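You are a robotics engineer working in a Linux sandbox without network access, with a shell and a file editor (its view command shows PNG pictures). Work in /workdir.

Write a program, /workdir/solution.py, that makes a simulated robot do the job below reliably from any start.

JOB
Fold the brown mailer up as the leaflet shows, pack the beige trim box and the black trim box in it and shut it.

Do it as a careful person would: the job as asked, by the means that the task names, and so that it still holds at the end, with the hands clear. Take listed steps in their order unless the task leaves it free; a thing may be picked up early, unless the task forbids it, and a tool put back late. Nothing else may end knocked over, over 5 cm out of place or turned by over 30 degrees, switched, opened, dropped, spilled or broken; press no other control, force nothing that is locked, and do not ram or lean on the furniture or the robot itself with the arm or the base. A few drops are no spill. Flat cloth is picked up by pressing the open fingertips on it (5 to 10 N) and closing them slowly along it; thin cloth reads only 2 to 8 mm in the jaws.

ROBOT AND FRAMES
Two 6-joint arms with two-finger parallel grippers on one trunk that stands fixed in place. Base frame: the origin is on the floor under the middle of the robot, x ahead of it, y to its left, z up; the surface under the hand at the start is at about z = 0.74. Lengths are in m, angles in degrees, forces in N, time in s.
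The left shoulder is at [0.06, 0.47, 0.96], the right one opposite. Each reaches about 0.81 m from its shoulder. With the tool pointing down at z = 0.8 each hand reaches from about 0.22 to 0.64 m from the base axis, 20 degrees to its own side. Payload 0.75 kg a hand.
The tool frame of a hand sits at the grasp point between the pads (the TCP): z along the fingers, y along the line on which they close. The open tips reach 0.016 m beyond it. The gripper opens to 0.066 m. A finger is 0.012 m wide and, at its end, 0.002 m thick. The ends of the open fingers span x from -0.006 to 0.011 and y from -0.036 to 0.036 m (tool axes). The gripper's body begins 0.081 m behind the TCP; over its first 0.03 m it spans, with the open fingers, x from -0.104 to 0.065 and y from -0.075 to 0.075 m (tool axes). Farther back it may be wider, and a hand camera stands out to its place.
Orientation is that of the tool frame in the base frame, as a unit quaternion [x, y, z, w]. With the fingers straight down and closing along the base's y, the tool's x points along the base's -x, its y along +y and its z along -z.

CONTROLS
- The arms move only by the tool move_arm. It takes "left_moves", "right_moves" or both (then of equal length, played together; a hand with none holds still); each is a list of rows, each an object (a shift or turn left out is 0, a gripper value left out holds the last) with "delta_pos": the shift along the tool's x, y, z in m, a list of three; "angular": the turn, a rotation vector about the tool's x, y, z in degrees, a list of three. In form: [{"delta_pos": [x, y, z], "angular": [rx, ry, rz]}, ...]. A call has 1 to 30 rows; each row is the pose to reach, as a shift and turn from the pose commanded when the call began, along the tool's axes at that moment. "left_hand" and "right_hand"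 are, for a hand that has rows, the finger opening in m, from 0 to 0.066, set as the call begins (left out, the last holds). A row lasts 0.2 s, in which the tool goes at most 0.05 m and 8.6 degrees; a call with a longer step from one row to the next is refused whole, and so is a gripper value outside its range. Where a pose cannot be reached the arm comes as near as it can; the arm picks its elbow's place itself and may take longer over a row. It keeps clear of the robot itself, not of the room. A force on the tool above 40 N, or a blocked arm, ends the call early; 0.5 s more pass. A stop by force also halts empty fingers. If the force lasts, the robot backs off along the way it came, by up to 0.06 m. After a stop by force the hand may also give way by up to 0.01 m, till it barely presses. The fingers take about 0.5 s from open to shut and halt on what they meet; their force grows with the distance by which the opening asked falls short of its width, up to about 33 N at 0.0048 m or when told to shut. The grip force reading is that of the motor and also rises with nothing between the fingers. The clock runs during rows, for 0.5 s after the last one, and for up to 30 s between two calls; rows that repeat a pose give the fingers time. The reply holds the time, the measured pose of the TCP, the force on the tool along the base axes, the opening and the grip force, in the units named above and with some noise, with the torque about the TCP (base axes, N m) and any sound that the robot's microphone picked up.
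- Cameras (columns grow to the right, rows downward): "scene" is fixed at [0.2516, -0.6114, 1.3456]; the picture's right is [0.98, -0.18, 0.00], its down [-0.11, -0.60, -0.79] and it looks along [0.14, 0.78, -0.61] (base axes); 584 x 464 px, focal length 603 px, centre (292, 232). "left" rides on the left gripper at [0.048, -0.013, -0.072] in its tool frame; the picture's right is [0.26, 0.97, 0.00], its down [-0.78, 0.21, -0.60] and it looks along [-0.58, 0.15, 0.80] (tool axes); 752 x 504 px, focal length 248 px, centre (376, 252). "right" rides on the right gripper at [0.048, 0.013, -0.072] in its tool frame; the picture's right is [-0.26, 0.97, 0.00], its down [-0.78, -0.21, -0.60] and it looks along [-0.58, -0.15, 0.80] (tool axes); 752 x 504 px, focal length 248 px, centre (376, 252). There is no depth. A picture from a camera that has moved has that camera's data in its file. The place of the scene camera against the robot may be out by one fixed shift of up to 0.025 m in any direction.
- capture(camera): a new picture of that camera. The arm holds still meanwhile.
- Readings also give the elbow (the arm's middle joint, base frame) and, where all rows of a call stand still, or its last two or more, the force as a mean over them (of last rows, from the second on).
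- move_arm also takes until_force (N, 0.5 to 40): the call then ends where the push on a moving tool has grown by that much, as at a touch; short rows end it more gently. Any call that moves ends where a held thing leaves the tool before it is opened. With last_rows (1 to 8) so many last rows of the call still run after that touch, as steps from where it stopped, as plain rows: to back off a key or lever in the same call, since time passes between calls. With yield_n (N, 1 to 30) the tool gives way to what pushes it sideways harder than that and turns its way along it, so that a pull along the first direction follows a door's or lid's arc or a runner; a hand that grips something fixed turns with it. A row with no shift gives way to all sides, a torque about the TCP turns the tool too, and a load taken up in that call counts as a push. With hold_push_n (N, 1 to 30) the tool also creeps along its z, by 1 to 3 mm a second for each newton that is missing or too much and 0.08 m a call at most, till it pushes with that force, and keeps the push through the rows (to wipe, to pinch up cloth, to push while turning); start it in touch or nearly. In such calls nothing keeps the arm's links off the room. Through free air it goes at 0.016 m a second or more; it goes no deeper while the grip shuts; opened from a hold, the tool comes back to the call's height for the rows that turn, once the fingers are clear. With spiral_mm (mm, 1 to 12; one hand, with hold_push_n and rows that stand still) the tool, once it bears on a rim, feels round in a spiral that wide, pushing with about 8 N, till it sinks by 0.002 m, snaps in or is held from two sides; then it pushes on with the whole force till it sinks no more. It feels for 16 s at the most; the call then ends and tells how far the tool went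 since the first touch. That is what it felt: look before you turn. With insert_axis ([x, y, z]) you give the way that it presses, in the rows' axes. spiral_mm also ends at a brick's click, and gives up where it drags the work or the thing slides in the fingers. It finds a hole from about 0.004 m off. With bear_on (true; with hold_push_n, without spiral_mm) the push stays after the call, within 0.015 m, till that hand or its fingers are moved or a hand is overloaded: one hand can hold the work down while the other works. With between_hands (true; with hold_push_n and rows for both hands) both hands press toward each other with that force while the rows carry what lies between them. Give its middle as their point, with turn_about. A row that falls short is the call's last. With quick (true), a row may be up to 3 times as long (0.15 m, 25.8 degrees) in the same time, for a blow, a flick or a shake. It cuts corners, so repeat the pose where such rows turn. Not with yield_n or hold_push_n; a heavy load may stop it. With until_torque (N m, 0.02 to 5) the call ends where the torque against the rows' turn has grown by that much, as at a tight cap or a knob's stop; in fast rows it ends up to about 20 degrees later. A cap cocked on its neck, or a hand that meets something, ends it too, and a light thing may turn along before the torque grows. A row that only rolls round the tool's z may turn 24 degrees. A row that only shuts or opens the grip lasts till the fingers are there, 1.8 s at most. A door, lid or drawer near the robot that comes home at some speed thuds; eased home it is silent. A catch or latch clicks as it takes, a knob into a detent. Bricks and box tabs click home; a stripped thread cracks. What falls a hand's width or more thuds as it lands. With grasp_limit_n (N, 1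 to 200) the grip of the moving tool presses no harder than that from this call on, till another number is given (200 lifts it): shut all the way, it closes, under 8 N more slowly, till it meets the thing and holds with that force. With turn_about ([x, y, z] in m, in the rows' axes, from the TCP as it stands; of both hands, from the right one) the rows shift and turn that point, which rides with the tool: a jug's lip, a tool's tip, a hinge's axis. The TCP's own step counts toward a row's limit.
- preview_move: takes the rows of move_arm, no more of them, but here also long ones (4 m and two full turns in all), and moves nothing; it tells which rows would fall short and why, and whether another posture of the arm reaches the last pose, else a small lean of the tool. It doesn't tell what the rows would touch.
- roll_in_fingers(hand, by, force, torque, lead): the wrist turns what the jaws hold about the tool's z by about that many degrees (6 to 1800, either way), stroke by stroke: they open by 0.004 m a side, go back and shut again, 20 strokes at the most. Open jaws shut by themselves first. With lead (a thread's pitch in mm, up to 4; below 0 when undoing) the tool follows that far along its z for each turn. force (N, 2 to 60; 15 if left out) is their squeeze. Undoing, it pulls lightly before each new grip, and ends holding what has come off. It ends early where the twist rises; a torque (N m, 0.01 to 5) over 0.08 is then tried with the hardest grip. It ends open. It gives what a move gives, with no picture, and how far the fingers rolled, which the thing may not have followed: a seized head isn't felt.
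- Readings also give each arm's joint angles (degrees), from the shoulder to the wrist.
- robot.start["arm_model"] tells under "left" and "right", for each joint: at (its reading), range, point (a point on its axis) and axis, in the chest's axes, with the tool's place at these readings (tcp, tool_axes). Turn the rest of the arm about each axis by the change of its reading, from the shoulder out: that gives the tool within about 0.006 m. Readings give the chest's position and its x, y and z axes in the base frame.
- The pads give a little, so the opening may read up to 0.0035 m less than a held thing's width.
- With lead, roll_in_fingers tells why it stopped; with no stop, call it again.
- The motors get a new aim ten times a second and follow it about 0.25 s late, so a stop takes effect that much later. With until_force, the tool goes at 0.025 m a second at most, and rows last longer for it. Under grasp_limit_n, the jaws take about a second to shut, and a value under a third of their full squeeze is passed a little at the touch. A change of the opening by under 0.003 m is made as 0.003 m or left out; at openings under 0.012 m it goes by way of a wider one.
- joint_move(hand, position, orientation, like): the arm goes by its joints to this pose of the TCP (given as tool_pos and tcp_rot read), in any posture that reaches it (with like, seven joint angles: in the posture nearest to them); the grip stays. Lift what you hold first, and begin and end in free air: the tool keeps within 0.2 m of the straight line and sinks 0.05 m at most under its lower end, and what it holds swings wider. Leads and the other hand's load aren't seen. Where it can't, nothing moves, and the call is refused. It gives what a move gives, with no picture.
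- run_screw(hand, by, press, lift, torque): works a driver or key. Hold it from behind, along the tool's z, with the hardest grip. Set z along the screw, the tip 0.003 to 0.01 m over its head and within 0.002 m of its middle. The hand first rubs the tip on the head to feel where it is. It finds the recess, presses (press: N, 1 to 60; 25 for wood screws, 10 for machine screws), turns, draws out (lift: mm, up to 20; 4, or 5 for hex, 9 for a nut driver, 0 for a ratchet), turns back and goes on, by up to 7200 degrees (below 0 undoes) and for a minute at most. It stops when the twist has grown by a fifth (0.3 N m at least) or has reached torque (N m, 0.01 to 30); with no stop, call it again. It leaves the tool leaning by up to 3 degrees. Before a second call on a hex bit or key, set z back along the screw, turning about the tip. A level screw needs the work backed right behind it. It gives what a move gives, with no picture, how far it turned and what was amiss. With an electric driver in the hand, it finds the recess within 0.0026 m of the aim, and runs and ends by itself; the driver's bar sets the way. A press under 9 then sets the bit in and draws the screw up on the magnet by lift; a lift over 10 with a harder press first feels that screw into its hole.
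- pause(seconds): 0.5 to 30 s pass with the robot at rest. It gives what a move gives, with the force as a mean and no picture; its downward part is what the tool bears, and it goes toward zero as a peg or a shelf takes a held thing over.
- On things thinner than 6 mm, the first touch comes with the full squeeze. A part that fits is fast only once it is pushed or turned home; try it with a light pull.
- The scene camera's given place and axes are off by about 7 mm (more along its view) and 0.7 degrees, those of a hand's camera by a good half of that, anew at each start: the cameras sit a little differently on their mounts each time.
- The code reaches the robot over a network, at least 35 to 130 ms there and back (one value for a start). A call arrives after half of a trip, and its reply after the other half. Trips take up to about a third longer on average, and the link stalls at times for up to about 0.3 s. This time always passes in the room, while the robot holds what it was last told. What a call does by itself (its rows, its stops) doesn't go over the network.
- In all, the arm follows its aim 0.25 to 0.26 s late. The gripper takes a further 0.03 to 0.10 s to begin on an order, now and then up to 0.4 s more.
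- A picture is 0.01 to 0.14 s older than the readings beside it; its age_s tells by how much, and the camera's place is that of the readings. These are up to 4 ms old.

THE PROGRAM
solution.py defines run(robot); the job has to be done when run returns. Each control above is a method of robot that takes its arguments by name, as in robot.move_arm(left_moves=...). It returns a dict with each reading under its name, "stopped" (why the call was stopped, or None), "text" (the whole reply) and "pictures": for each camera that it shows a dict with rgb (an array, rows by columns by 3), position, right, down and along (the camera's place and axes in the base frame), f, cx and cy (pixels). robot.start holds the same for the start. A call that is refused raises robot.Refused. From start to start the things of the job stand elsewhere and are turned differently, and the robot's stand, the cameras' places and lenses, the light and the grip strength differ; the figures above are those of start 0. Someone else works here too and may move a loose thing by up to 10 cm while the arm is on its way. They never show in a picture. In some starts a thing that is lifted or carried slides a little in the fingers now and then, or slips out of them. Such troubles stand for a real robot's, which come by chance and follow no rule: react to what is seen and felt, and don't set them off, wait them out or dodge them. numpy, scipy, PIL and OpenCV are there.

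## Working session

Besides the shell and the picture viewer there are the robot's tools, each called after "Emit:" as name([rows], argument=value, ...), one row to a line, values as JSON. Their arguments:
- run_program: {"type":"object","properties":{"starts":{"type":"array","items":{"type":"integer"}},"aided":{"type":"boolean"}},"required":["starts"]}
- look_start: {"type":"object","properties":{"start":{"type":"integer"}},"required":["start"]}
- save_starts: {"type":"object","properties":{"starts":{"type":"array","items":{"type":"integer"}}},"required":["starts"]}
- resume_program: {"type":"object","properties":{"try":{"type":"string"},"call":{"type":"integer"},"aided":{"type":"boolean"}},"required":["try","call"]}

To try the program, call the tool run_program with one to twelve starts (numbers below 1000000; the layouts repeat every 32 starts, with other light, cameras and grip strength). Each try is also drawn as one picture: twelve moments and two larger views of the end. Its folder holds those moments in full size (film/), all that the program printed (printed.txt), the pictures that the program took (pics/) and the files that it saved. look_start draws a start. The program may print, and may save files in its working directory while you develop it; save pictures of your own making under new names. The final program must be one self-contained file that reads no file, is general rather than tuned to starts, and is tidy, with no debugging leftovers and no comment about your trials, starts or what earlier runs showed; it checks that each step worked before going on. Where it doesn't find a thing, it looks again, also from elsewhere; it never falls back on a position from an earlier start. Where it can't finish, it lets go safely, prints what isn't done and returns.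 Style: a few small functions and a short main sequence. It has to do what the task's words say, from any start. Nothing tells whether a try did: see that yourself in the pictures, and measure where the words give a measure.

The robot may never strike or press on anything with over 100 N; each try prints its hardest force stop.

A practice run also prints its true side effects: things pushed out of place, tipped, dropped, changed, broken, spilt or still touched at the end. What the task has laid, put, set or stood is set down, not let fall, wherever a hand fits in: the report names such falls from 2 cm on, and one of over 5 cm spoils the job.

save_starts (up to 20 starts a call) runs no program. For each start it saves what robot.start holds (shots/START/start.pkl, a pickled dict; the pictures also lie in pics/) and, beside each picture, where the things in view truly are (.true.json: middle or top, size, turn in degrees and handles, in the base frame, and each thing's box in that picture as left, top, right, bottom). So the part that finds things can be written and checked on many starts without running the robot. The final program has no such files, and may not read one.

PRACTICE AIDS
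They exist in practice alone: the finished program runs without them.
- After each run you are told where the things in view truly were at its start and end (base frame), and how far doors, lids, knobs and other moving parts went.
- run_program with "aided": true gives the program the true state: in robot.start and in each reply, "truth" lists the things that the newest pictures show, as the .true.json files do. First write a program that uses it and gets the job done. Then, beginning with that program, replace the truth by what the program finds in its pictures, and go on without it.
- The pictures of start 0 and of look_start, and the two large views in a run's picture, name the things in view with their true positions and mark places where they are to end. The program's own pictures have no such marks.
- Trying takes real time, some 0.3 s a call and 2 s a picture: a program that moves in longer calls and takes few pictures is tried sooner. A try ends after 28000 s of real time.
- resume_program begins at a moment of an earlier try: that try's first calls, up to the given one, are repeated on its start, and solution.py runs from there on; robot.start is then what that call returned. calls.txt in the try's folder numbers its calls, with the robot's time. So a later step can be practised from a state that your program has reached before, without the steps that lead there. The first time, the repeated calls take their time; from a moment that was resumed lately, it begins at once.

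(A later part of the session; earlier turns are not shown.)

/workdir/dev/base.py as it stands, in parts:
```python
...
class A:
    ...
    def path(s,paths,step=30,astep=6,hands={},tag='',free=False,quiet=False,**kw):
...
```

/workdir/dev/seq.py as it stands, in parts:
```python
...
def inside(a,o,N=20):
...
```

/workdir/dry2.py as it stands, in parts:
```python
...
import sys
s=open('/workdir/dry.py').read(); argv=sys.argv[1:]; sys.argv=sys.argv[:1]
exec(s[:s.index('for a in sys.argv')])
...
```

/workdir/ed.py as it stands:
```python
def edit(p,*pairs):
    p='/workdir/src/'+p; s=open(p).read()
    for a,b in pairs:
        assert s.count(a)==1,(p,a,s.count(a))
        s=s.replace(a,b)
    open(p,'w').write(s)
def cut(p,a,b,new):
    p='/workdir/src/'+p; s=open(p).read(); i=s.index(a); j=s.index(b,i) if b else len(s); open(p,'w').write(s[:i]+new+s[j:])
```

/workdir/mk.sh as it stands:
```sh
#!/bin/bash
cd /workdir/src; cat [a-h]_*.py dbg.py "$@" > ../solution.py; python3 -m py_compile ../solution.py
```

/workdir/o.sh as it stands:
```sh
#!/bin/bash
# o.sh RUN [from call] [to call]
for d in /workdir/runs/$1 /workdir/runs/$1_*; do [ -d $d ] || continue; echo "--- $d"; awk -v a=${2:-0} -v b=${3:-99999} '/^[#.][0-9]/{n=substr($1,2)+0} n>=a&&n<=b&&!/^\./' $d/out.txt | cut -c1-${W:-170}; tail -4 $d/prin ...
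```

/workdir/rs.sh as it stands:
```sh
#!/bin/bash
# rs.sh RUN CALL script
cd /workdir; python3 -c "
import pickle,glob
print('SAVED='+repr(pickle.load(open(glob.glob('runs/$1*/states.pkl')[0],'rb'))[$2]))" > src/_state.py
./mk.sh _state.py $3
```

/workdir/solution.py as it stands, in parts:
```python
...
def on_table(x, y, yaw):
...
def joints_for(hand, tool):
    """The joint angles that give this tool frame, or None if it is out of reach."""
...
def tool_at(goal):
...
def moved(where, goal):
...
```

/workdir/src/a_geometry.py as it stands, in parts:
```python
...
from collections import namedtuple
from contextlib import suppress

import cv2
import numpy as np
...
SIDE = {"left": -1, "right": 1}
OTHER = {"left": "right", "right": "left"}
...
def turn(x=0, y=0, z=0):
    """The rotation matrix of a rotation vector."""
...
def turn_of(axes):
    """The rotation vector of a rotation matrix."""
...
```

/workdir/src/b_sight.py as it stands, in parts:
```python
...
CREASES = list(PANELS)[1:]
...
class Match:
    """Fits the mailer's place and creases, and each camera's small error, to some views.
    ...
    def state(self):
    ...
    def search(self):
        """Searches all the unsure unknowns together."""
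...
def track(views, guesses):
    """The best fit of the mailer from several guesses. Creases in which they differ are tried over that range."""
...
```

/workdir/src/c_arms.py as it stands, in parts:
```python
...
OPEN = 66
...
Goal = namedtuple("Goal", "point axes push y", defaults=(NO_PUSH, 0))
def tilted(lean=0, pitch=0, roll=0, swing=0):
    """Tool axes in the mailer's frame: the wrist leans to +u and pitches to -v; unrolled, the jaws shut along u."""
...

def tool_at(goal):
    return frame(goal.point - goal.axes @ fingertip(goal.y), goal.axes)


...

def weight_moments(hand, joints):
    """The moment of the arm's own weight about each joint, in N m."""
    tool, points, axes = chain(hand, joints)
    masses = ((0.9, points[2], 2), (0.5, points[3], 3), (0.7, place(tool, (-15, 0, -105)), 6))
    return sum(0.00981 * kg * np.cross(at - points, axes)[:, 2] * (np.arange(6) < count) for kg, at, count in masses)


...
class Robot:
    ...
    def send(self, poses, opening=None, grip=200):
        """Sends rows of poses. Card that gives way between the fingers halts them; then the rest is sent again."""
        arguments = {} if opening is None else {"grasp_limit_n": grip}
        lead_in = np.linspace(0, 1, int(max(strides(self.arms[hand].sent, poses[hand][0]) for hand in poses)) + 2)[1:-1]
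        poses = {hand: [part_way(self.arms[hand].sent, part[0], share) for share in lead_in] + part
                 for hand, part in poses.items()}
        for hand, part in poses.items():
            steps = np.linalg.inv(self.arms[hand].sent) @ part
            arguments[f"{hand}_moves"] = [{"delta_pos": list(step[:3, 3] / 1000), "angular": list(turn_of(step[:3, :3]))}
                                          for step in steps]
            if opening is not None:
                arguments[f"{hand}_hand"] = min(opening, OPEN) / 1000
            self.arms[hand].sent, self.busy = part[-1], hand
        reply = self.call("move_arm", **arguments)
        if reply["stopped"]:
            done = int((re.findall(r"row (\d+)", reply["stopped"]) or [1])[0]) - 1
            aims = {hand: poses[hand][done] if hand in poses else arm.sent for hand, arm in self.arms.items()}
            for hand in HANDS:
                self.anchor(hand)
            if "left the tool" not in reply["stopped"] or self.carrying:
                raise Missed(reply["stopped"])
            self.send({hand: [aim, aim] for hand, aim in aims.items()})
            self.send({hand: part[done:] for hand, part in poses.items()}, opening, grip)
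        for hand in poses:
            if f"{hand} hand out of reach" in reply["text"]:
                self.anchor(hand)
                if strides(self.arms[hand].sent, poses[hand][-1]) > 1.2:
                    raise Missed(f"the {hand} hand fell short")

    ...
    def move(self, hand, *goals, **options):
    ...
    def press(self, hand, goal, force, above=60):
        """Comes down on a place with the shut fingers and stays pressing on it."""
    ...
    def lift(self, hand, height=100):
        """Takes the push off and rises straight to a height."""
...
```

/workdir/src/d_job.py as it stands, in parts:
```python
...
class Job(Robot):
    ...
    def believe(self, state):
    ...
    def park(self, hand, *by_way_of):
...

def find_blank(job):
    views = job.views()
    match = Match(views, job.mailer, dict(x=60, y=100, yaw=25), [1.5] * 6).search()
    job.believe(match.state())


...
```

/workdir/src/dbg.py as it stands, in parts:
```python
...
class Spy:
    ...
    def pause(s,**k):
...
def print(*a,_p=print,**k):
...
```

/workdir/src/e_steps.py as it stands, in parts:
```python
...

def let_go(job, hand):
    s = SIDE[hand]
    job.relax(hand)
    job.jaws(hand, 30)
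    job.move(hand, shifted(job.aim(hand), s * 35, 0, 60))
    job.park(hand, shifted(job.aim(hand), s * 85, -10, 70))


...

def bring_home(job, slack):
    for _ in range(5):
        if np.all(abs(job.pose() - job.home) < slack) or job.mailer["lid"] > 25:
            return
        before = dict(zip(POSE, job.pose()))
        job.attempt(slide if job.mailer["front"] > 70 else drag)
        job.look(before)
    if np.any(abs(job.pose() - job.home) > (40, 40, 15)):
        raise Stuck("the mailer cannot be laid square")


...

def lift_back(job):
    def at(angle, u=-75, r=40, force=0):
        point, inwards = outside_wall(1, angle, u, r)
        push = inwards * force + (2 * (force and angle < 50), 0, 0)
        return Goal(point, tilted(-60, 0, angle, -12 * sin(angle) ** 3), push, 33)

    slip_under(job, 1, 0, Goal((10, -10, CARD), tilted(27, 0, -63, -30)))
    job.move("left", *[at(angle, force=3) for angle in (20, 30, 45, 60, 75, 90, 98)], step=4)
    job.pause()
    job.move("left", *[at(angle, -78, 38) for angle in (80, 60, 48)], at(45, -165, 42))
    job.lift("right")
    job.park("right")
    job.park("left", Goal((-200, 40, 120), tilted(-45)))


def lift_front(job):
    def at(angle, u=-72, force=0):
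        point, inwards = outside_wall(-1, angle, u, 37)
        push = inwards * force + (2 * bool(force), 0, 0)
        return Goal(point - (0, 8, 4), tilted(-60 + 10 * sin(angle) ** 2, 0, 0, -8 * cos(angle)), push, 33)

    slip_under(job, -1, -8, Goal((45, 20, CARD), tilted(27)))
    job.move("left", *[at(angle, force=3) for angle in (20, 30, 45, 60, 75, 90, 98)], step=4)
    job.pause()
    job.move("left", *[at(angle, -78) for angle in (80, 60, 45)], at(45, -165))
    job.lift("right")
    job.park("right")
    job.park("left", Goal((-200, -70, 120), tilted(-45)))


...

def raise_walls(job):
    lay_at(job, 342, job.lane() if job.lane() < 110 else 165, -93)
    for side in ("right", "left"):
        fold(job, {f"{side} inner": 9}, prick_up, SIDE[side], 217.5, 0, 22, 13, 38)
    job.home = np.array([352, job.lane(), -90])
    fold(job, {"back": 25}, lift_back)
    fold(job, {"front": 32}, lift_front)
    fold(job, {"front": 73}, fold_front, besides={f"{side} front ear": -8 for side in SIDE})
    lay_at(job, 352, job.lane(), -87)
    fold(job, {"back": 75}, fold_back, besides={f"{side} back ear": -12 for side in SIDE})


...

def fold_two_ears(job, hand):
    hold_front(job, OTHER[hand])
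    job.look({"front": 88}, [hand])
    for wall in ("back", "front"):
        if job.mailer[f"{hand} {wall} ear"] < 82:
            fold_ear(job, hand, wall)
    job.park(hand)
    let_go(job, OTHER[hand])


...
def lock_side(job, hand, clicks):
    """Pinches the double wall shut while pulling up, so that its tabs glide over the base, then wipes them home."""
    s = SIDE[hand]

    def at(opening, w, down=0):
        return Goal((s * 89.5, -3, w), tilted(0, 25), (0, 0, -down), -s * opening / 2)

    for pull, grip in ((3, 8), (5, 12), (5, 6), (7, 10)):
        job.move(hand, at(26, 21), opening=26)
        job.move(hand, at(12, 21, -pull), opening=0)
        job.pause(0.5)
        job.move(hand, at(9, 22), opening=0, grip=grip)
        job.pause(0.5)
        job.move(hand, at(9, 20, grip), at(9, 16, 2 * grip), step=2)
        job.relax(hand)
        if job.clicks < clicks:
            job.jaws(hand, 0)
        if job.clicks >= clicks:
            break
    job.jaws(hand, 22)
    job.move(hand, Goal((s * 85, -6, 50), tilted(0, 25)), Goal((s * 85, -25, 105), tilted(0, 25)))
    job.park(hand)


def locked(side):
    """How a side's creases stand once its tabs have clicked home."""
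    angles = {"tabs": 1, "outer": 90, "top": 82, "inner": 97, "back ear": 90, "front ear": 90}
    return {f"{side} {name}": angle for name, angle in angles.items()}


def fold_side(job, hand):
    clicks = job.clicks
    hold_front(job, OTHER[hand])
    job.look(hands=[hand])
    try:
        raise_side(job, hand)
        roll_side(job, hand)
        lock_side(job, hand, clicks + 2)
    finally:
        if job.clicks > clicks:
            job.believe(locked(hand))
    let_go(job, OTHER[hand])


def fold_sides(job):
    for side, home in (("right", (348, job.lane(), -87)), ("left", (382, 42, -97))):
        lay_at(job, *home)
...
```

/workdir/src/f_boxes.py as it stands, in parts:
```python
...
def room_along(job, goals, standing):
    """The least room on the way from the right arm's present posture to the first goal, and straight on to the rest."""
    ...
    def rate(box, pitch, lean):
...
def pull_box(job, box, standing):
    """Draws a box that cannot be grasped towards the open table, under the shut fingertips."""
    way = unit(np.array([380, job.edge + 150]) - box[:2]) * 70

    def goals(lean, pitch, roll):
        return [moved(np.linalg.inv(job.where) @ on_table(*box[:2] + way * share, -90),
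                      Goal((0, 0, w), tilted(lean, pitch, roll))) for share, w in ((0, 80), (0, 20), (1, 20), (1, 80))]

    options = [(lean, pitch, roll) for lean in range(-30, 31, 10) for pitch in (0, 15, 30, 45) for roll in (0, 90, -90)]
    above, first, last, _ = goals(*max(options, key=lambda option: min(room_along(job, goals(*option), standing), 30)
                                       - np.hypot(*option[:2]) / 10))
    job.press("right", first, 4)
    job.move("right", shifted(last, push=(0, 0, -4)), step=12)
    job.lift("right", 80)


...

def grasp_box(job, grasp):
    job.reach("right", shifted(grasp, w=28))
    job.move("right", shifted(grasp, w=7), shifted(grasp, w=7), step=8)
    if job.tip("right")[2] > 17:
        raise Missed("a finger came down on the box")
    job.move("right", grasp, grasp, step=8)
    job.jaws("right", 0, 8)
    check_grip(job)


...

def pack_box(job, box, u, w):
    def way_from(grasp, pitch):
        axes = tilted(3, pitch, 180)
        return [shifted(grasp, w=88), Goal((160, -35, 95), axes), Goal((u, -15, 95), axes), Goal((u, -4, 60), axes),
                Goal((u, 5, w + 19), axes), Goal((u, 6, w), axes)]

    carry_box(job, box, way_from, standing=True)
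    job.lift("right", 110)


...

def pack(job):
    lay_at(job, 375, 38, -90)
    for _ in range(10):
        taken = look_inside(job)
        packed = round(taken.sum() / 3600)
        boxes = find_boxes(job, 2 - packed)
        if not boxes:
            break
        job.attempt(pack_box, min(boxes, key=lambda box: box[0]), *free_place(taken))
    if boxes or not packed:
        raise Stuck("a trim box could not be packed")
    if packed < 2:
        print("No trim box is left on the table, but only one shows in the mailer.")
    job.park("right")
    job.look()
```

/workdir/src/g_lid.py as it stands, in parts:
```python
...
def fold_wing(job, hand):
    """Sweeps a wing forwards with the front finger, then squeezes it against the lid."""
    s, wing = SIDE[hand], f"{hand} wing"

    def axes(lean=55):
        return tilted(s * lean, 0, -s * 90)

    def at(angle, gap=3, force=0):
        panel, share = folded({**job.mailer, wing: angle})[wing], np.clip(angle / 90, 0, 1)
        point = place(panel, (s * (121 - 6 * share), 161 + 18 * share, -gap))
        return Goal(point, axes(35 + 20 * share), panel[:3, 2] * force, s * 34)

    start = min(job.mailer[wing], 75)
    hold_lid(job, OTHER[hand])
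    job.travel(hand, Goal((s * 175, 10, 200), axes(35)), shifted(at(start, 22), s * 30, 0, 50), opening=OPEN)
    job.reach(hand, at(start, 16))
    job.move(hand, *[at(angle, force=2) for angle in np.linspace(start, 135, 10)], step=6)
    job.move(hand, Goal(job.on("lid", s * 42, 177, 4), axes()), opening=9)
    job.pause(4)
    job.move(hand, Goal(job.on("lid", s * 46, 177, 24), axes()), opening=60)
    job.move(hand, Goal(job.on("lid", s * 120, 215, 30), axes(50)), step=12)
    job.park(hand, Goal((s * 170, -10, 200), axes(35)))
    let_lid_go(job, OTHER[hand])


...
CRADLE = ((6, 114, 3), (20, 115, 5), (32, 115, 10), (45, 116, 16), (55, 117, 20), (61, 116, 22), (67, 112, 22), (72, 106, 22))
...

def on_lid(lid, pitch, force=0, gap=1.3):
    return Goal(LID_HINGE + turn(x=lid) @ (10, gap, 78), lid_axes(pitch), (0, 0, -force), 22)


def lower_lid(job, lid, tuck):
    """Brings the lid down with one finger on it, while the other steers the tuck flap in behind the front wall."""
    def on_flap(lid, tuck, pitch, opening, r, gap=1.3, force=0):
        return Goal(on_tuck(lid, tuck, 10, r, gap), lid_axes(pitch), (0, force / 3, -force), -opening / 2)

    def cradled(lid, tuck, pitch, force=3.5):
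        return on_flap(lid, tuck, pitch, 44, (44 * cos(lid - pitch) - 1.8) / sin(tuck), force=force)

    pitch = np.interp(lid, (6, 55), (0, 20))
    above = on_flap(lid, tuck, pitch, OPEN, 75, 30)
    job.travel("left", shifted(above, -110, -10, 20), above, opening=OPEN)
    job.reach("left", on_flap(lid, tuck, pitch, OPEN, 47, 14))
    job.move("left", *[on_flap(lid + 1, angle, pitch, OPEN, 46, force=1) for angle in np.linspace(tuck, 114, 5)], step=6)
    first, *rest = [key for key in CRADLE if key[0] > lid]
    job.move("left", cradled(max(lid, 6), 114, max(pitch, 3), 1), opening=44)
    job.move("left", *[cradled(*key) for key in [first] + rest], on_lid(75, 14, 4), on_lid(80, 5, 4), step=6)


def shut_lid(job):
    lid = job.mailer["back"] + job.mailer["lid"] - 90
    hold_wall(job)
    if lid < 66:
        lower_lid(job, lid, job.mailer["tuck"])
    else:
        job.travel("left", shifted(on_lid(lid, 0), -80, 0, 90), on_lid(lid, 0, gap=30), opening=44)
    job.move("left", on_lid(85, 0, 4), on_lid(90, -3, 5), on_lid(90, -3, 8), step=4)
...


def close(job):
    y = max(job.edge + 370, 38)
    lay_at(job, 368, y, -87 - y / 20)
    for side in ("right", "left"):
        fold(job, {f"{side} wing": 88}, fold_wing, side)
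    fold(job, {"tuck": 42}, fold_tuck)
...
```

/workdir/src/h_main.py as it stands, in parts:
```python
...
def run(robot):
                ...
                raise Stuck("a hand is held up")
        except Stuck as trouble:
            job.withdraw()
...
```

```bash
cd /workdir; cp -r src src_bak5; cat > /tmp/e.py <<'E'
import sys; sys.path.insert(0,'/workdir')
from ed import *
edit('e_steps.py',('''Goal((s * 85, -25, 105), tilted(0, 25)))
    job.park(hand)

''','''Goal((s * 85, -25, 105), tilted(0, 25)))


def seat_side(job, hand):
    """Presses the wall's top level with the fingertips laid across it, which drives the tabs right into their slots."""
    s = SIDE[hand]
    job.press(hand, Goal((s * 84, -8, 67), tilted(0, 25, -s * 90)), 24, above=40)
    job.pause(3)
    job.lift(hand, 110)

'''),('''            job.believe(locked(hand))
    let_go(job, OTHER[hand])
''','''            job.believe(locked(hand))
    if job.mailer[f"{hand} tabs"]:
        seat_side(job, hand)
    job.park(hand)
    let_go(job, OTHER[hand])
'''),('"top": 82, "inner": 97','"top": 88, "inner": 92'))
edit('g_lid.py',('axes()), opening=9)','axes()), opening=12)'))
E
python /tmp/e.py; ./mk.sh x1.py; python - <<'E'
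exec(open('/workdir/src/a_geometry.py').read())
DOWN = np.array([[0, -1, 0], [-1, 0, 0], [0, 0, -1.0]])
print('d405 dir, right hand', -(turn(x=25)@DOWN@turn(z=-90))[:,0].round(2))
E
python dry2.py sideR,sideL "[(348,60,-87),(348,142,-87),(382,42,-97)]"; grep -E "STAGE|wing" runs/119_start81/out.txt | grep "^=="; grep -E "^==|look" runs/119_start78/out.txt | tail -12 | cut -c1-160
```

```text
d405 dir, right hand [-1.  0.  0.]
                 sideR   sideL
(348 60 -87)     18/44    8/36
(348 142 -87)    23/60    4/47
(382 42 -97)     14/46   16/39
== 0 x=256 y=90 yaw=-75 >> STAGE come to the table
== 5  >> STAGE find the mailer
== 91  >> STAGE make room
== 147  >> STAGE raise the front and back walls
== 327 x=344 back=86 bearL=-4 bearR=-11 >> STAGE fold the ears in
== 461 back=86 >> STAGE roll the side walls in
== 574 x=372 y=35 back=89 bearL=90 outerL=90 topL=81 innerL=98 fearL=90 >> STAGE pack the trim boxes
== 667 y=38 >> STAGE shut the lid
== 667  >> fold_wing right
== 688 x=380 wingR=99 >> fold_wing left
== 709 x=384 wingL=98 >> fold_tuck 
== 600  >> STAGE shut the lid
== 600  >> fold_wing right
#622 look 2 0.93 1s (378 40 -91) err (2 1 0)
== 622 wingR=100 >> fold_wing left
#644 look 2 0.94 1s (377 39 -91) err (1 0 0) topR:76/81
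== 644 wingL=81 >> fold_wing left
#665 look 2 0.93 1s (376 39 -91) err (1 1 0) topL:76/82 topR:73/81
== 665 wingL=98 >> fold_tuck 
#686 look 2 0.94 1s (377 39 -91) err (2 0 0) topL:73/82 topR:70/86 innerR:100/93
== 686 innerR=93 topR=86 tuck=51 >> shut_lid 
#707 look 2 1.00 1s (377 39 -91) err (0 0 0) tuck:100/88 topL:70/82 topR:67/87 innerR:101/93
== 707 x=379 lid=91 tuck=88 >> end
```

```bash
cd /workdir; sed -i 's/tilted(0, 25, -s \* 90)), 24/tilted(0, 25, s * 90)), 24/' src/e_steps.py; ./o.sh 119_start78 622 660 | grep -E "wing" | cut -c1-150; cat > src/x2.py <<'E'
FIRST=5
E
./rs.sh 119_start81 461 x2.py
```

```text
== 622 wingR=100 >> fold_wing left
#626 hold_lid<fold_wing r (29 52 210) e(1 1 1) F(7 -7 0) g56.0 
#628 hold_lid<fold_wing r (27 53 210) e(-1 1 1) F(-3 4 12) g2.1 
#631 fold_wing<attempt l (-54 26 126) e(-1 2 0) F(-6 -8 2) wingL=140
#632 fold_wing<attempt l (-40 49 123) e(2 -3 -1) F(0 1 3) g8.7 wingL=172
#634 fold_wing<attempt l (-46 31 124) e(0 0 -1) F(4 8 -4) g59.5 wingL=112
#635 fold_wing<attempt l (-120 26 163) e(0 0 1) F(3 8 -3) g59.5 wingL=81
#639 let_lid_go<fold_wing r (77 53 260) e(0 1 0) F(-8 9 -1) g50.2 
== 644 wingL=81 >> fold_wing left
#647 hold_lid<fold_wing r (29 51 209) e(1 0 -1) F(8 -7 -1) g56.0 
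#649 hold_lid<fold_wing r (27 52 210) e(-1 0 1) F(4 -4 6) g2.1 
#652 fold_wing<attempt l (-53 25 127) e(0 1 1) F(-5 -8 2) wingL=139
#653 fold_wing<attempt l (-43 52 126) e(-1 0 1) F(-2 1 5) g7.4 x=379 wingL=172
#655 fold_wing<attempt l (-46 31 124) e(0 0 0) F(3 8 -4) g60.0 wingL=102
#656 fold_wing<attempt l (-121 27 162) e(-1 1 0) F(4 7 -3) g60.0 wingL=98
#660 let_lid_go<fold_wing r (76 53 262) e(-1 1 2) F(-7 8 0) g50.0 
```

Emit:
resume_program(try="119_start81", call=461, aided=true)

```text
start 81: the program ran to its end; ended at 1594 s after 310 calls; force stops 0; side effects: none; picture: runs/120_start81/film.png
truly, at the start (base frame, m): brown mailer middle [0.256, 0.09, 0.741], turned -75.0 degrees; trim box middle [0.272, -0.228, 0.75], turned 147.0 degrees; brown mailer inside top [0.26, 0.091, 0.743], turned -75.0 degrees; trim box middle [0.516, -0.139, 0.75], turned -110.0 degrees; brown mailer lid middle [0.42, 0.133, 0.741], turned to -0.0 degrees (shut 90.0, open 0.0); brown mailer left lid wing middle [0.395, 0.23, 0.741], turned to 0.0 degrees (shut 90.0, open 0.0); brown mailer back wall middle [0.339, 0.111, 0.741], turned to -0.0 degrees (shut 90.0, open 0.0); brown mailer left back ear middle [0.31, 0.216, 0.741], turned to 0.0 degrees (shut 90.0, open 0.0); brown mailer tuck flap middle [0.498, 0.153, 0.741], turned to -0.0 degrees (shut 90.0, open 0.0); brown mailer right lid wing middle [0.446, 0.036, 0.741], turned to 0.0 degrees (shut 90.0, open 0.0); brown mailer left outer wall middle [0.226, 0.206, 0.741], turned to -0.0 degrees (shut 90.0, open 0.0); brown mailer right back ear middle [0.365, 0.006, 0.741], turned to 0.0 degrees (shut 90.0, open 0.0); brown mailer left wall top middle [0.217, 0.24, 0.741], turned to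 0.0 degrees (shut 90.0, open 0.0); brown mailer left inner wall middle [0.209, 0.273, 0.741], turned to 0.0 degrees (shut 90.0, open 0.0); brown mailer right outer wall middle [0.286, -0.026, 0.741], turned to -0.0 degrees (shut 90.0, open 0.0); brown mailer front wall middle [0.174, 0.069, 0.741], turned to 0.0 degrees (shut 90.0, open 0.0)
truly, at the end (base frame, m): brown mailer right wall top middle [0.379, -0.053, 0.805], turned to 89.5 degrees (shut 90.0, open 0.0); brown mailer left wall top middle [0.385, 0.117, 0.805], turned to 89.4 degrees (shut 90.0, open 0.0); brown mailer right outer wall middle [0.379, -0.057, 0.773], turned to 89.6 degrees (shut 90.0, open 0.0); brown mailer left outer wall middle [0.385, 0.12, 0.773], turned to 89.6 degrees (shut 90.0, open 0.0); brown mailer right lid wing middle [0.381, -0.044, 0.779], turned to 93.6 degrees (shut 90.0, open 0.0); brown mailer right inner wall middle [0.379, -0.049, 0.774], turned to 89.9 degrees (shut 90.0, open 0.0); brown mailer left lid wing middle [0.386, 0.107, 0.779], turned to 95.4 degrees (shut 90.0, open 0.0); brown mailer left inner wall middle [0.385, 0.113, 0.774], turned to 90.0 degrees (shut 90.0, open 0.0); brown mailer lid middle [0.382, 0.032, 0.802], turned to 91.3 degrees (shut 90.0, open 0.0); brown mailer front wall middle [0.328, 0.034, 0.773], turned to 89.3 degrees (shut 90.0, open 0.0); brown mailer back wall middle [0.435, 0.03, 0.773], turned to 91.1 degrees (shut 90.0, open 0.0); leather swatch middle [0.301, 0.49, 0.758], turned -90.0 degrees; swatch rest middle [0.34, 0.49, 0.748], turned -90.0 degrees; leather swatch middle [0.223, 0.49, 0.758], turned -90.0 degrees; medium strap bundle middle [0.59, -0.53, 0.978], turned 2.0 degrees
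truly, parts that move: brown mailer lid turns from 90 (shut) to 0 (open) degrees: -0 at the start, -8.5 to 91.3 on the way, 91.3 at the end; brown mailer left lid wing turns from 90 (shut) to 0 (open) degrees: 0 at the start, 0 to 165.3 on the way, 95.4 at the end; brown mailer back wall turns from 90 (shut) to 0 (open) degrees: -0 at the start, -0 to 147 on the way, 91.1 at the end; brown mailer left back ear turns from 90 (shut) to 0 (open) degrees: 0 at the start, -25.7 to 165.7 on the way, 89.5 at the end; brown mailer tuck flap turns from 90 (shut) to 0 (open) degrees: -0 at the start, -1.2 to 113.9 on the way, 88.3 at the end; brown mailer right lid wing turns from 90 (shut) to 0 (open) degrees: 0 at the start, 0 to 166.1 on the way, 93.6 at the end; brown mailer left outer wall turns from 90 (shut) to 0 (open) degrees: -0 at the start, -0 to 90.6 on the way, 89.6 at the end; brown mailer right back ear turns from 90 (shut) to 0 (open) degrees: 0 at the start, -25 to 160.6 on the way, 89.5 at the end
done
```

```bash
cd /workdir; ./o.sh 120_start81 | grep -E "seat|fold_wing<|look|^==|!!" | cut -c1-150; grep -E "seat" runs/120_start81/out.txt | head -12 | cut -c1-150
```

```text
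== 461 x=357 y=57 yaw=-88 back=86 bearL=96 bearR=93 innerL=16 front=83 fearL=96 innerR=15 fearR=94 >> STAGE roll the side walls in
== 461  >> fold_side right
#471 look 1 0.95 0s (355 57 -88) err (0 0 0)
#511 lift<seat_side r (82 -6 111) e(-2 1 1) F(3 0 -4) q(-34 50 169)(-32 55 173) 
#522 look 2 0.96 0s (353 57 -88) err (-1 2 0)
== 522 x=354 bearR=90 outerR=90 front=89 innerR=90 topR=90 fearR=90 >> slide 
#538 look 2 0.93 0s (378 39 -97) err (0 2 1)
== 538 x=378 y=37 yaw=-97 >> fold_side left
#546 look 1 0.87 0s (374 41 -96) err (-4 3 1)
#591 look 2 0.93 0s (376 40 -97) err (0 1 0)
== 591 back=90 bearL=90 outerL=90 topL=89 innerL=90 fearL=90 >> STAGE pack the trim boxes
== 591  >> slide 
#607 look 2 0.92 0s (375 36 -91) err (-1 1 0)
== 618 yaw=-91 >> pack_box  -26 7
== 646  >> pack_box  23 7
#683 look 2 0.93 0s (376 37 -91) err (-1 1 0)
== 683  >> STAGE shut the lid
== 683  >> fold_wing right
#693 fold_wing<attempt r (57 26 126) e(4 2 0) F(8 -8 2) wingR=136
#694 fold_wing<attempt r (44 49 122) e(2 -2 -2) F(8 -8 2) g12.4 wingR=165
#696 fold_wing<attempt r (48 32 124) e(2 1 -1) F(-7 9 -3) g60.5 wingR=97
#697 fold_wing<attempt r (124 25 160) e(4 -1 -2) F(-6 8 -3) g60.5 wingR=94
#706 look 2 0.94 1s (377 37 -91) err (-1 1 1)
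== 706 wingR=94 >> fold_wing left
#715 fold_wing<attempt l (-55 27 125) e(-2 3 -1) F(-7 -9 3) y=33 lid=-0 wingL=132
#716 fold_wing<attempt l (-49 58 123) e(-7 7 -1) F(-2 2 3) g10.9 x=383 yaw=-93 wingL=165
#718 fold_wing<attempt l (-46 31 124) e(0 -1 0) F(5 9 -4) g60.1 wingL=96
#719 fold_wing<attempt l (-123 26 163) e(-3 1 1) F(4 7 -4) g59.8 x=381 yaw=-91
#728 look 2 0.93 1s (380 35 -91) err (0 1 0)
== 728 x=381 y=33 wingL=96 >> fold_tuck 
#749 look 2 0.95 1s (381 33 -92) err (0 1 0)
== 749 tuck=52 >> shut_lid 
#771 look 2 1.00 1s (381 33 -92) err (-1 1 0) tuck:99/88
!! 771 done
== 771 lid=91 tuck=88 >> end
#511 lift<seat_side r (82 -6 111) e(-2 1 1) F(3 0 -4) q(-34 50 169)(-32 55 173) 
.580 lift<seat_side l (-80 -11 112) e(2 -1 2) F(-1 0 -5) 
```

View /workdir/runs/120_start81/film.png

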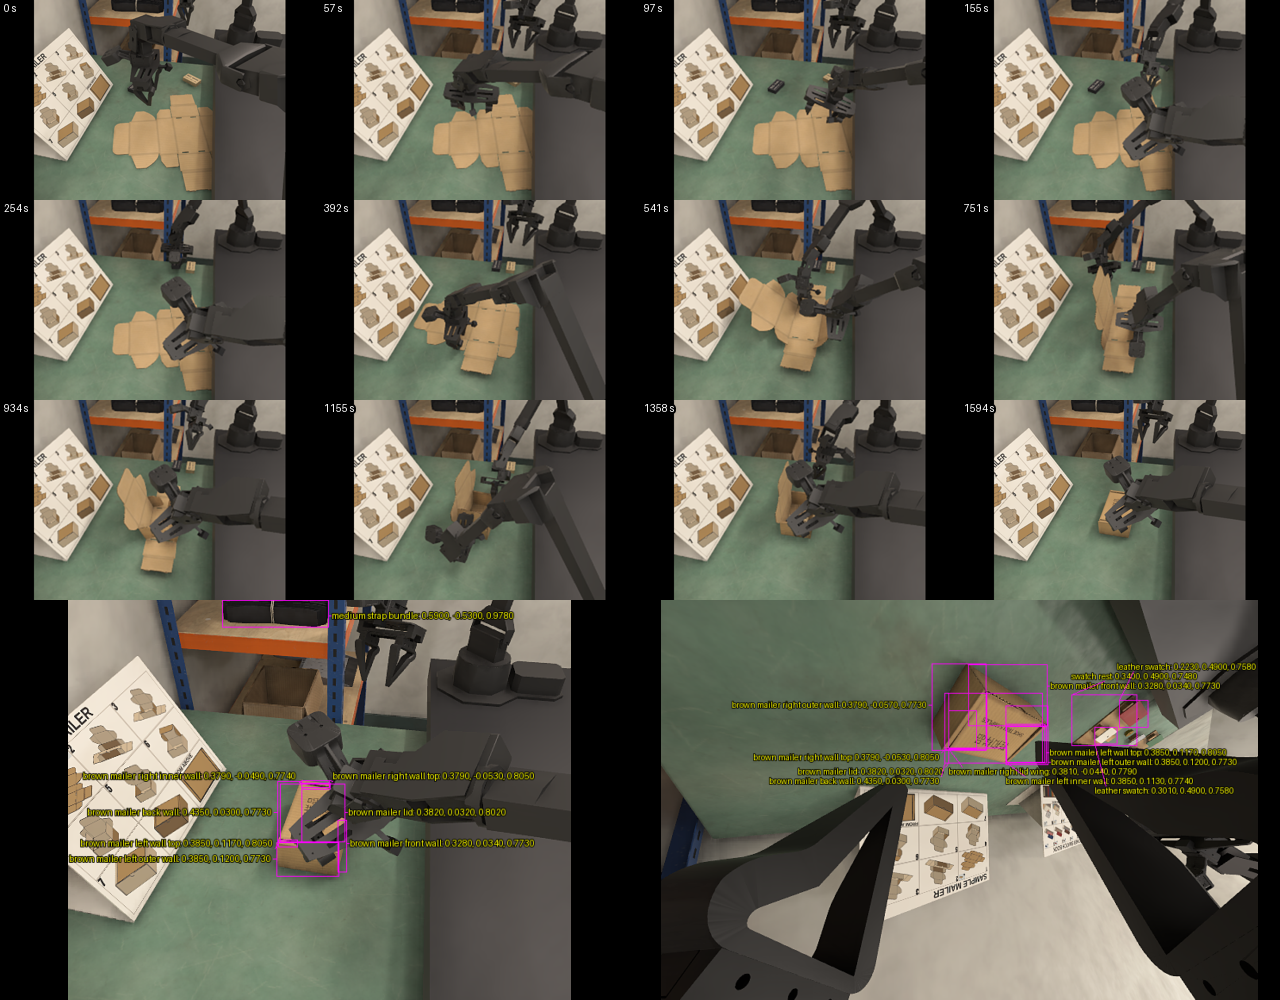

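```bash
cd /workdir; cat > /tmp/e.py <<'E'
import sys; sys.path.insert(0,'/workdir')
from ed import *
edit('e_steps.py',('tilted(0, 25, s * 90)), 24','tilted(0, 25, s * 90, s * 30)), 24'))
edit('g_lid.py',('axes()), opening=12)','axes()), opening=12 if start < 45 else 9)'),('{f"{side} wing": 88}','{f"{side} wing": 89}'))
E
python /tmp/e.py; ./mk.sh x1.py; cat > /tmp/q.py <<'E'
import os; os.chdir('/tmp')
exec(open('/workdir/solution.py').read())
for h,poses in (('right',[(x,y,a) for x in (326,370) for y in (44,158) for a in (-94,-80)]),('left',[(x,y,a) for x in (360,404) for y in (26,58) for a in (-104,-90)])):
    s=SIDE[h]
    for sw in (0,30):
        Q=np.array([joints_for(h,tool_at(moved(on_table(*p),Goal((s*84,-8,w),tilted(0,25,s*90,s*sw))))) for p in poses for w in (67,110)])
        print(h,sw,Q.min(0).round(),Q.max(0).round())
E
python /tmp/q.py
```

```text
right 0 [  61.   28.   36.  -31.   43. -178.] [ 74.  61.  95. -22.  79. 179.]Traceback (most recent call last):
  File "/tmp/q.py", line 7, in <module>
    print(h,sw,Q.min(0).round(),Q.max(0).round())
    ~~~~~^^^^^^^^^^^^^^^^^^^^^^^^^^^^^^^^^^^^^^^^
  File "<string>", line 1916, in print
NameError: name 'SPY' is not defined. Did you mean: 'Spy'?
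```

```bash
cd /workdir; sed -i "s#exec(open('/workdir/solution.py').read())#import glob; exec(''.join(open(f).read() for f in sorted(glob.glob('/workdir/src/[a-h]_*.py'))))#" /tmp/q.py; python /tmp/q.py
```

```text
right 0 [  61.   28.   36.  -31.   43. -178.] [ 74.  61.  95. -22.  79. 179.]
right 30 [ 56.  23.  59. -29.  27. 114.] [ 71.  49. 102. -12.  57. 152.]
left 0 [ 49.  16.  98. -37.  29. 142.] [ 61.  30. 113. -24.  46. 176.]
left 30 [ 42.  13. 102. -27.  18.  86.] [ 56.  27. 119.   2.  32. 138.]
```

```bash
cd /workdir; cat src/[a-h]_*.py > /tmp/final.py; wc /tmp/final.py; awk 'length>120{print FILENAME":"FNR": "length": "$0}' src/[a-h]_*.py | cut -c1-190; python - <<'E'
import ast,re,collections
s=open('/tmp/final.py').read(); t=ast.parse(s)
cnt=collections.Counter(re.findall(r'[A-Za-z_]\w*',s))
names=set()
for n in ast.walk(t):
    if isinstance(n,(ast.FunctionDef,ast.ClassDef)): names.add(n.name)
    elif isinstance(n,ast.Name) and isinstance(n.ctx,ast.Store): names.add(n.id)
    elif isinstance(n,ast.Attribute) and isinstance(n.ctx,ast.Store): names.add(n.attr)
    elif isinstance(n,ast.alias): names.add(n.asname or n.name)
print('once',[n for n in names if cnt[n]<2])
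for f in ast.walk(t):
    if isinstance(f,ast.FunctionDef):
        loads={n.id for n in ast.walk(f) if isinstance(n,ast.Name) and isinstance(n.ctx,ast.Load)}
        st={n.id for n in ast.walk(f) if isinstance(n,ast.Name) and isinstance(n.ctx,ast.Store)}|{a.arg for a in f.args.args}
        u=st-loads-{'_','self'}
        if u: print('unused',f.name,u)
        if f.end_lineno-f.lineno>24: print('long',f.name,f.end_lineno-f.lineno)
print('nodoc',[f.name for f in t.body if isinstance(f,ast.FunctionDef) and not ast.get_docstring(f)])
E
```

```text
 1779  9947 79252 /tmp/final.py
src/b_sight.py:278: 121:         match = track(views, [state] + [dict(state, **{name: state[name] + by for name in CREASES}) for by in (-25, 25)])
src/c_arms.py:195: 121:             arguments[f"{hand}_moves"] = [{"delta_pos": list(step[:3, 3] / 1000), "angular": list(turn_of(step[:3, :3]))}
src/d_job.py:99: 122:     """Brings both hands before the robot. The right one may start beside or in front of a rack, and leaves that first."""
src/e_steps.py:299: 122: BREAK_TOP = ((99, 76, 62, 0, 22, 0, 0), (91, 76, 62, 0, 22, 0, 0), (87, 76, 62, 0, 22, 0, 2), (83, 75.5, 62, 0, 22, 1, 5),
src/f_boxes.py:85: 121:     options = [(box + (0, 0, flip), pitch, lean) for flip in (0, 180) for pitch in (13, 21, 29) for lean in (0, -10, 10)]
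src/f_boxes.py:115: 125:     """Comes over a box, and gives the goal and the pitch with which to take it; one that cannot be taken is drawn nearer."""
src/g_lid.py:88: 126: CRADLE = ((6, 114, 3), (20, 115, 5), (32, 115, 10), (45, 116, 16), (55, 117, 20), (61, 116, 22), (67, 112, 22), (72, 106, 22))
src/g_lid.py:111: 121:     job.move("left", *[on_flap(lid + 1, angle, pitch, OPEN, 46, force=1) for angle in np.linspace(tuck, 114, 5)], step=6)
once []
long die_cut 26
unused pull_box {'above'}
long carry_box 25
long send 27
nodoc ['cos', 'sin', 'frame', 'on_table', 'place', 'unit', 'shoulder', 'panel_at', 'camera_of', 'halved', 'sample', 'panel_frames', 'card_faces', 'fingertip', 'tool_at', 'moved', 'shifted', 'find_blank', 'let_go', 'bring_home', 'lift_back', 'lift_front', 'raise_walls', 'fold_two_ears', 'fold_ears', 'fold_side', 'fold_sides', 'holds_box', 'check_grip', 'grasp_box', 'corners_of', 'pack_box', 'pack', 'let_lid_go', 'lid_axes', 'on_lid', 'shut_lid', 'close', 'run']
```

```bash
cd /workdir; cat > /tmp/e.py <<'E'
import sys; sys.path.insert(0,'/workdir')
from ed import *
edit('b_sight.py',('''        match = track(views, [state] + [dict(state, **{name: state[name] + by for name in CREASES}) for by in (-25, 25)])
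''','''        bent = [dict(state, **{name: state[name] + by for name in CREASES}) for by in (-25, 25)]
        match = track(views, [state] + bent)
'''))
edit('c_arms.py',('''            steps = np.linalg.inv(self.arms[hand].sent) @ part
            arguments[f"{hand}_moves"] = [{"delta_pos": list(step[:3, 3] / 1000), "angular": list(turn_of(step[:3, :3]))}
                                          for step in steps]
''','''            arguments[f"{hand}_moves"] = [row_for(step) for step in np.linalg.inv(self.arms[hand].sent) @ part]
'''),('''def weight_moments(''','''def row_for(step):
    return {"delta_pos": list(step[:3, 3] / 1000), "angular": list(turn_of(step[:3, :3]))}


def weight_moments('''),
('''def tool_at(goal):
''','''def tool_at(goal):
    """The tool's frame for a goal."""
'''))
edit('d_job.py',('Brings both hands before the robot. The right one may start beside or in front of a rack, and leaves that first.','Brings both hands before the robot. The right one first draws away from the rack, before or beside it.'),
('''def find_blank(job):
    views = job.views()
    match = Match(views, job.mailer''','''def find_blank(job):
    """Searches the table for the flat blank."""
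    match = Match(job.views(), job.mailer'''))
edit('e_steps.py',('''BREAK_TOP = ((99, 76, 62, 0, 22, 0, 0), (91, 76, 62, 0, 22, 0, 0), (87, 76, 62, 0, 22, 0, 2), (83, 75.5, 62, 0, 22, 1, 5),
             (79, 73''','''BREAK_TOP = ((99, 76, 62, 0, 22, 0, 0), (91, 76, 62, 0, 22, 0, 0), (87, 76, 62, 0, 22, 0, 2),
             (83, 75.5, 62, 0, 22, 1, 5), (79, 73'''),
('def let_go(job, hand):\n','def let_go(job, hand):\n    """Releases the front wall."""\n'),
('def bring_home(job, slack):\n','def bring_home(job, slack):\n    """Moves the mailer until it is seen within this slack of its home."""\n'),
('def lift_back(job):\n','def lift_back(job):\n    """Raises the back wall from below, so that it stays part way up."""\n'),
('def lift_front(job):\n','def lift_front(job):\n    """Raises the front wall from below, so that it stays part way up."""\n'),
('def raise_walls(job):\n','def raise_walls(job):\n    """Tips up the side flaps\' ends while the blank lies flat, then raises the front and back walls."""\n'),
('def fold_two_ears(job, hand):\n','def fold_two_ears(job, hand):\n    """Folds the ears on one side in, while the other hand holds the front wall."""\n'),
('def fold_side(job, hand):\n','def fold_side(job, hand):\n    """Raises, rolls and locks one side wall, while the other hand holds the front wall."""\n'))
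edit('f_boxes.py',('''    options = [(box + (0, 0, flip), pitch, lean) for flip in (0, 180) for pitch in (13, 21, 29) for lean in (0, -10, 10)]
''','''    options = product((box, box + (0, 0, 180)), (13, 21, 29), (0, -10, 10))
'''),('''    options = [(lean, pitch, roll) for lean in range(-30, 31, 10) for pitch in (0, 15, 30, 45) for roll in (0, 90, -90)]
    above, first, last, _ = goals(*max(options, key=lambda option: min(room_along(job, goals(*option), standing), 30)
                                       - np.hypot(*option[:2]) / 10))
''','''    def rate(option):
        return min(room_along(job, goals(*option), standing), 30) - np.hypot(*option[:2]) / 10

    _, first, last, _ = goals(*max(product(range(-30, 31, 10), (0, 15, 30, 45), (0, 90, -90)), key=rate))
'''),('Comes over a box, and gives the goal and the pitch with which to take it; one that cannot be taken is drawn nearer.','Comes over a box, and gives the goal and the pitch for taking it. One out of reach is drawn nearer.'),
('def grasp_box(job, grasp):\n','def grasp_box(job, grasp):\n    """Comes down astride a box and grips it lightly."""\n'),
('def pack_box(job, box, u, w):\n','def pack_box(job, box, u, w):\n    """Carries a box over the right wall and sets it down inside."""\n'),
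('def pack(job):\n','def pack(job):\n    """Packs boxes until none is left on the table."""\n'))
edit('a_geometry.py',('from contextlib import suppress\n','from contextlib import suppress\nfrom itertools import product\n'))
edit('g_lid.py',('(55, 117, 20), (61, 116, 22), (67','(55, 117, 20), (61, 116, 22),\n          (67'),
('''    job.move("left", *[on_flap(lid + 1, angle, pitch, OPEN, 46, force=1) for angle in np.linspace(tuck, 114, 5)], step=6)
''','''    bend = [on_flap(lid + 1, angle, pitch, OPEN, 46, force=1) for angle in np.linspace(tuck, 114, 5)]
    job.move("left", *bend, step=6)
'''),('''    first, *rest = [key for key in CRADLE if key[0] > lid]
''',''),('[cradled(*key) for key in [first] + rest]','[cradled(*key) for key in CRADLE if key[0] > lid]'),
('def on_lid(lid, pitch, force=0, gap=1.3):\n','def on_lid(lid, pitch, force=0, gap=1.3):\n    """The goal with the rear finger on the lid at this angle."""\n'),
('def shut_lid(job):\n','def shut_lid(job):\n    """Lowers the lid and presses it home."""\n'),
('def close(job):\n','def close(job):\n    """Folds the wings and the tuck flap, and shuts the lid."""\n'))
edit('h_main.py',('except Stuck as trouble','except (Stuck, ValueError) as trouble'))
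E
python /tmp/e.py; cat > fin.sh <<'E'
#!/bin/bash
cd /workdir/src; cat [a-h]_*.py > ../solution.py; python3 -m py_compile ../solution.py; awk 'length>120' ../solution.py
E
chmod +x fin.sh; ./mk.sh x1.py; python dry2.py all "[(360,60,-88)]"; ./fin.sh; tail -25 solution.py; grep -nE "open\(|truth|pickle|SPY|log\(" solution.py | grep -v np.log; cp solution.py final_v1.py
```

```text
                prickR  prickL  prickB  prickF   liftB   liftF   foldF   foldB   earsR   earsL   stand   sideR   sideL   wingR   wingL    tuck     lid
(360 60 -88)     37/60   34/42   48/65   34/47   25/48   37/49   15/49   29/60   22/50   23/41   26/50   19/45   10/37   37/39   37/36   34/38   29/34
    lay_at(job, 368, y, -87 - y / 20)
    for side in ("right", "left"):
        fold(job, {f"{side} wing": 89}, fold_wing, side)
    fold(job, {"tuck": 42}, fold_tuck)
    fold(job, {"lid": 85}, shut_lid, besides={"lid": 91, "tuck": 88})


# ---------------------------------------------------------------- the job

STAGES = (("come to the table", come_forward), ("find the mailer", calibrate), ("make room", clear_table),
          ("raise the front and back walls", raise_walls), ("fold the ears in", fold_ears),
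          ("roll the side walls in", fold_sides), ("pack the trim boxes", pack), ("shut the lid", close))


def run(robot):
    job = Job(robot)
    for number, (_, stage) in enumerate(STAGES):
        try:
            if not any(job.attempt(stage) for _ in range(3)):
                raise Stuck("a hand is held up")
        except (Stuck, ValueError) as trouble:
            job.withdraw()
            print(f"Stopped: {trouble}. Not done: {', '.join(name for name, _ in STAGES[number:])}.")
            return
    print("The mailer is shut.")
```

```bash
cd /workdir; python - <<'E'
import re,glob
# any jump of the mailer while no hand touches it?
for f in sorted(glob.glob('runs/11[0-9]*/out.txt')):
    x=y=None
    for l in open(f):
        if l.startswith('=='): continue
        mx=re.search(r' x=(-?\d+)',l); my=re.search(r' y=(-?\d+)',l)
        nx=int(mx[1]) if mx else x; ny=int(my[1]) if my else y
        if x is not None and y is not None and ((nx-x)**2+(ny-y)**2)**.5>18 and not re.search('drag|slide',l): print(f[5:-8],(x,y),'->',(nx,ny),l[:60].strip())
        x,y=nx,ny
E
```

```text
113_start2 (356, 44) -> (382, 40) #249 fold_front<do l (-21 -48 37) e(-1 -29 9) F(4 4 -6) g63.
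```

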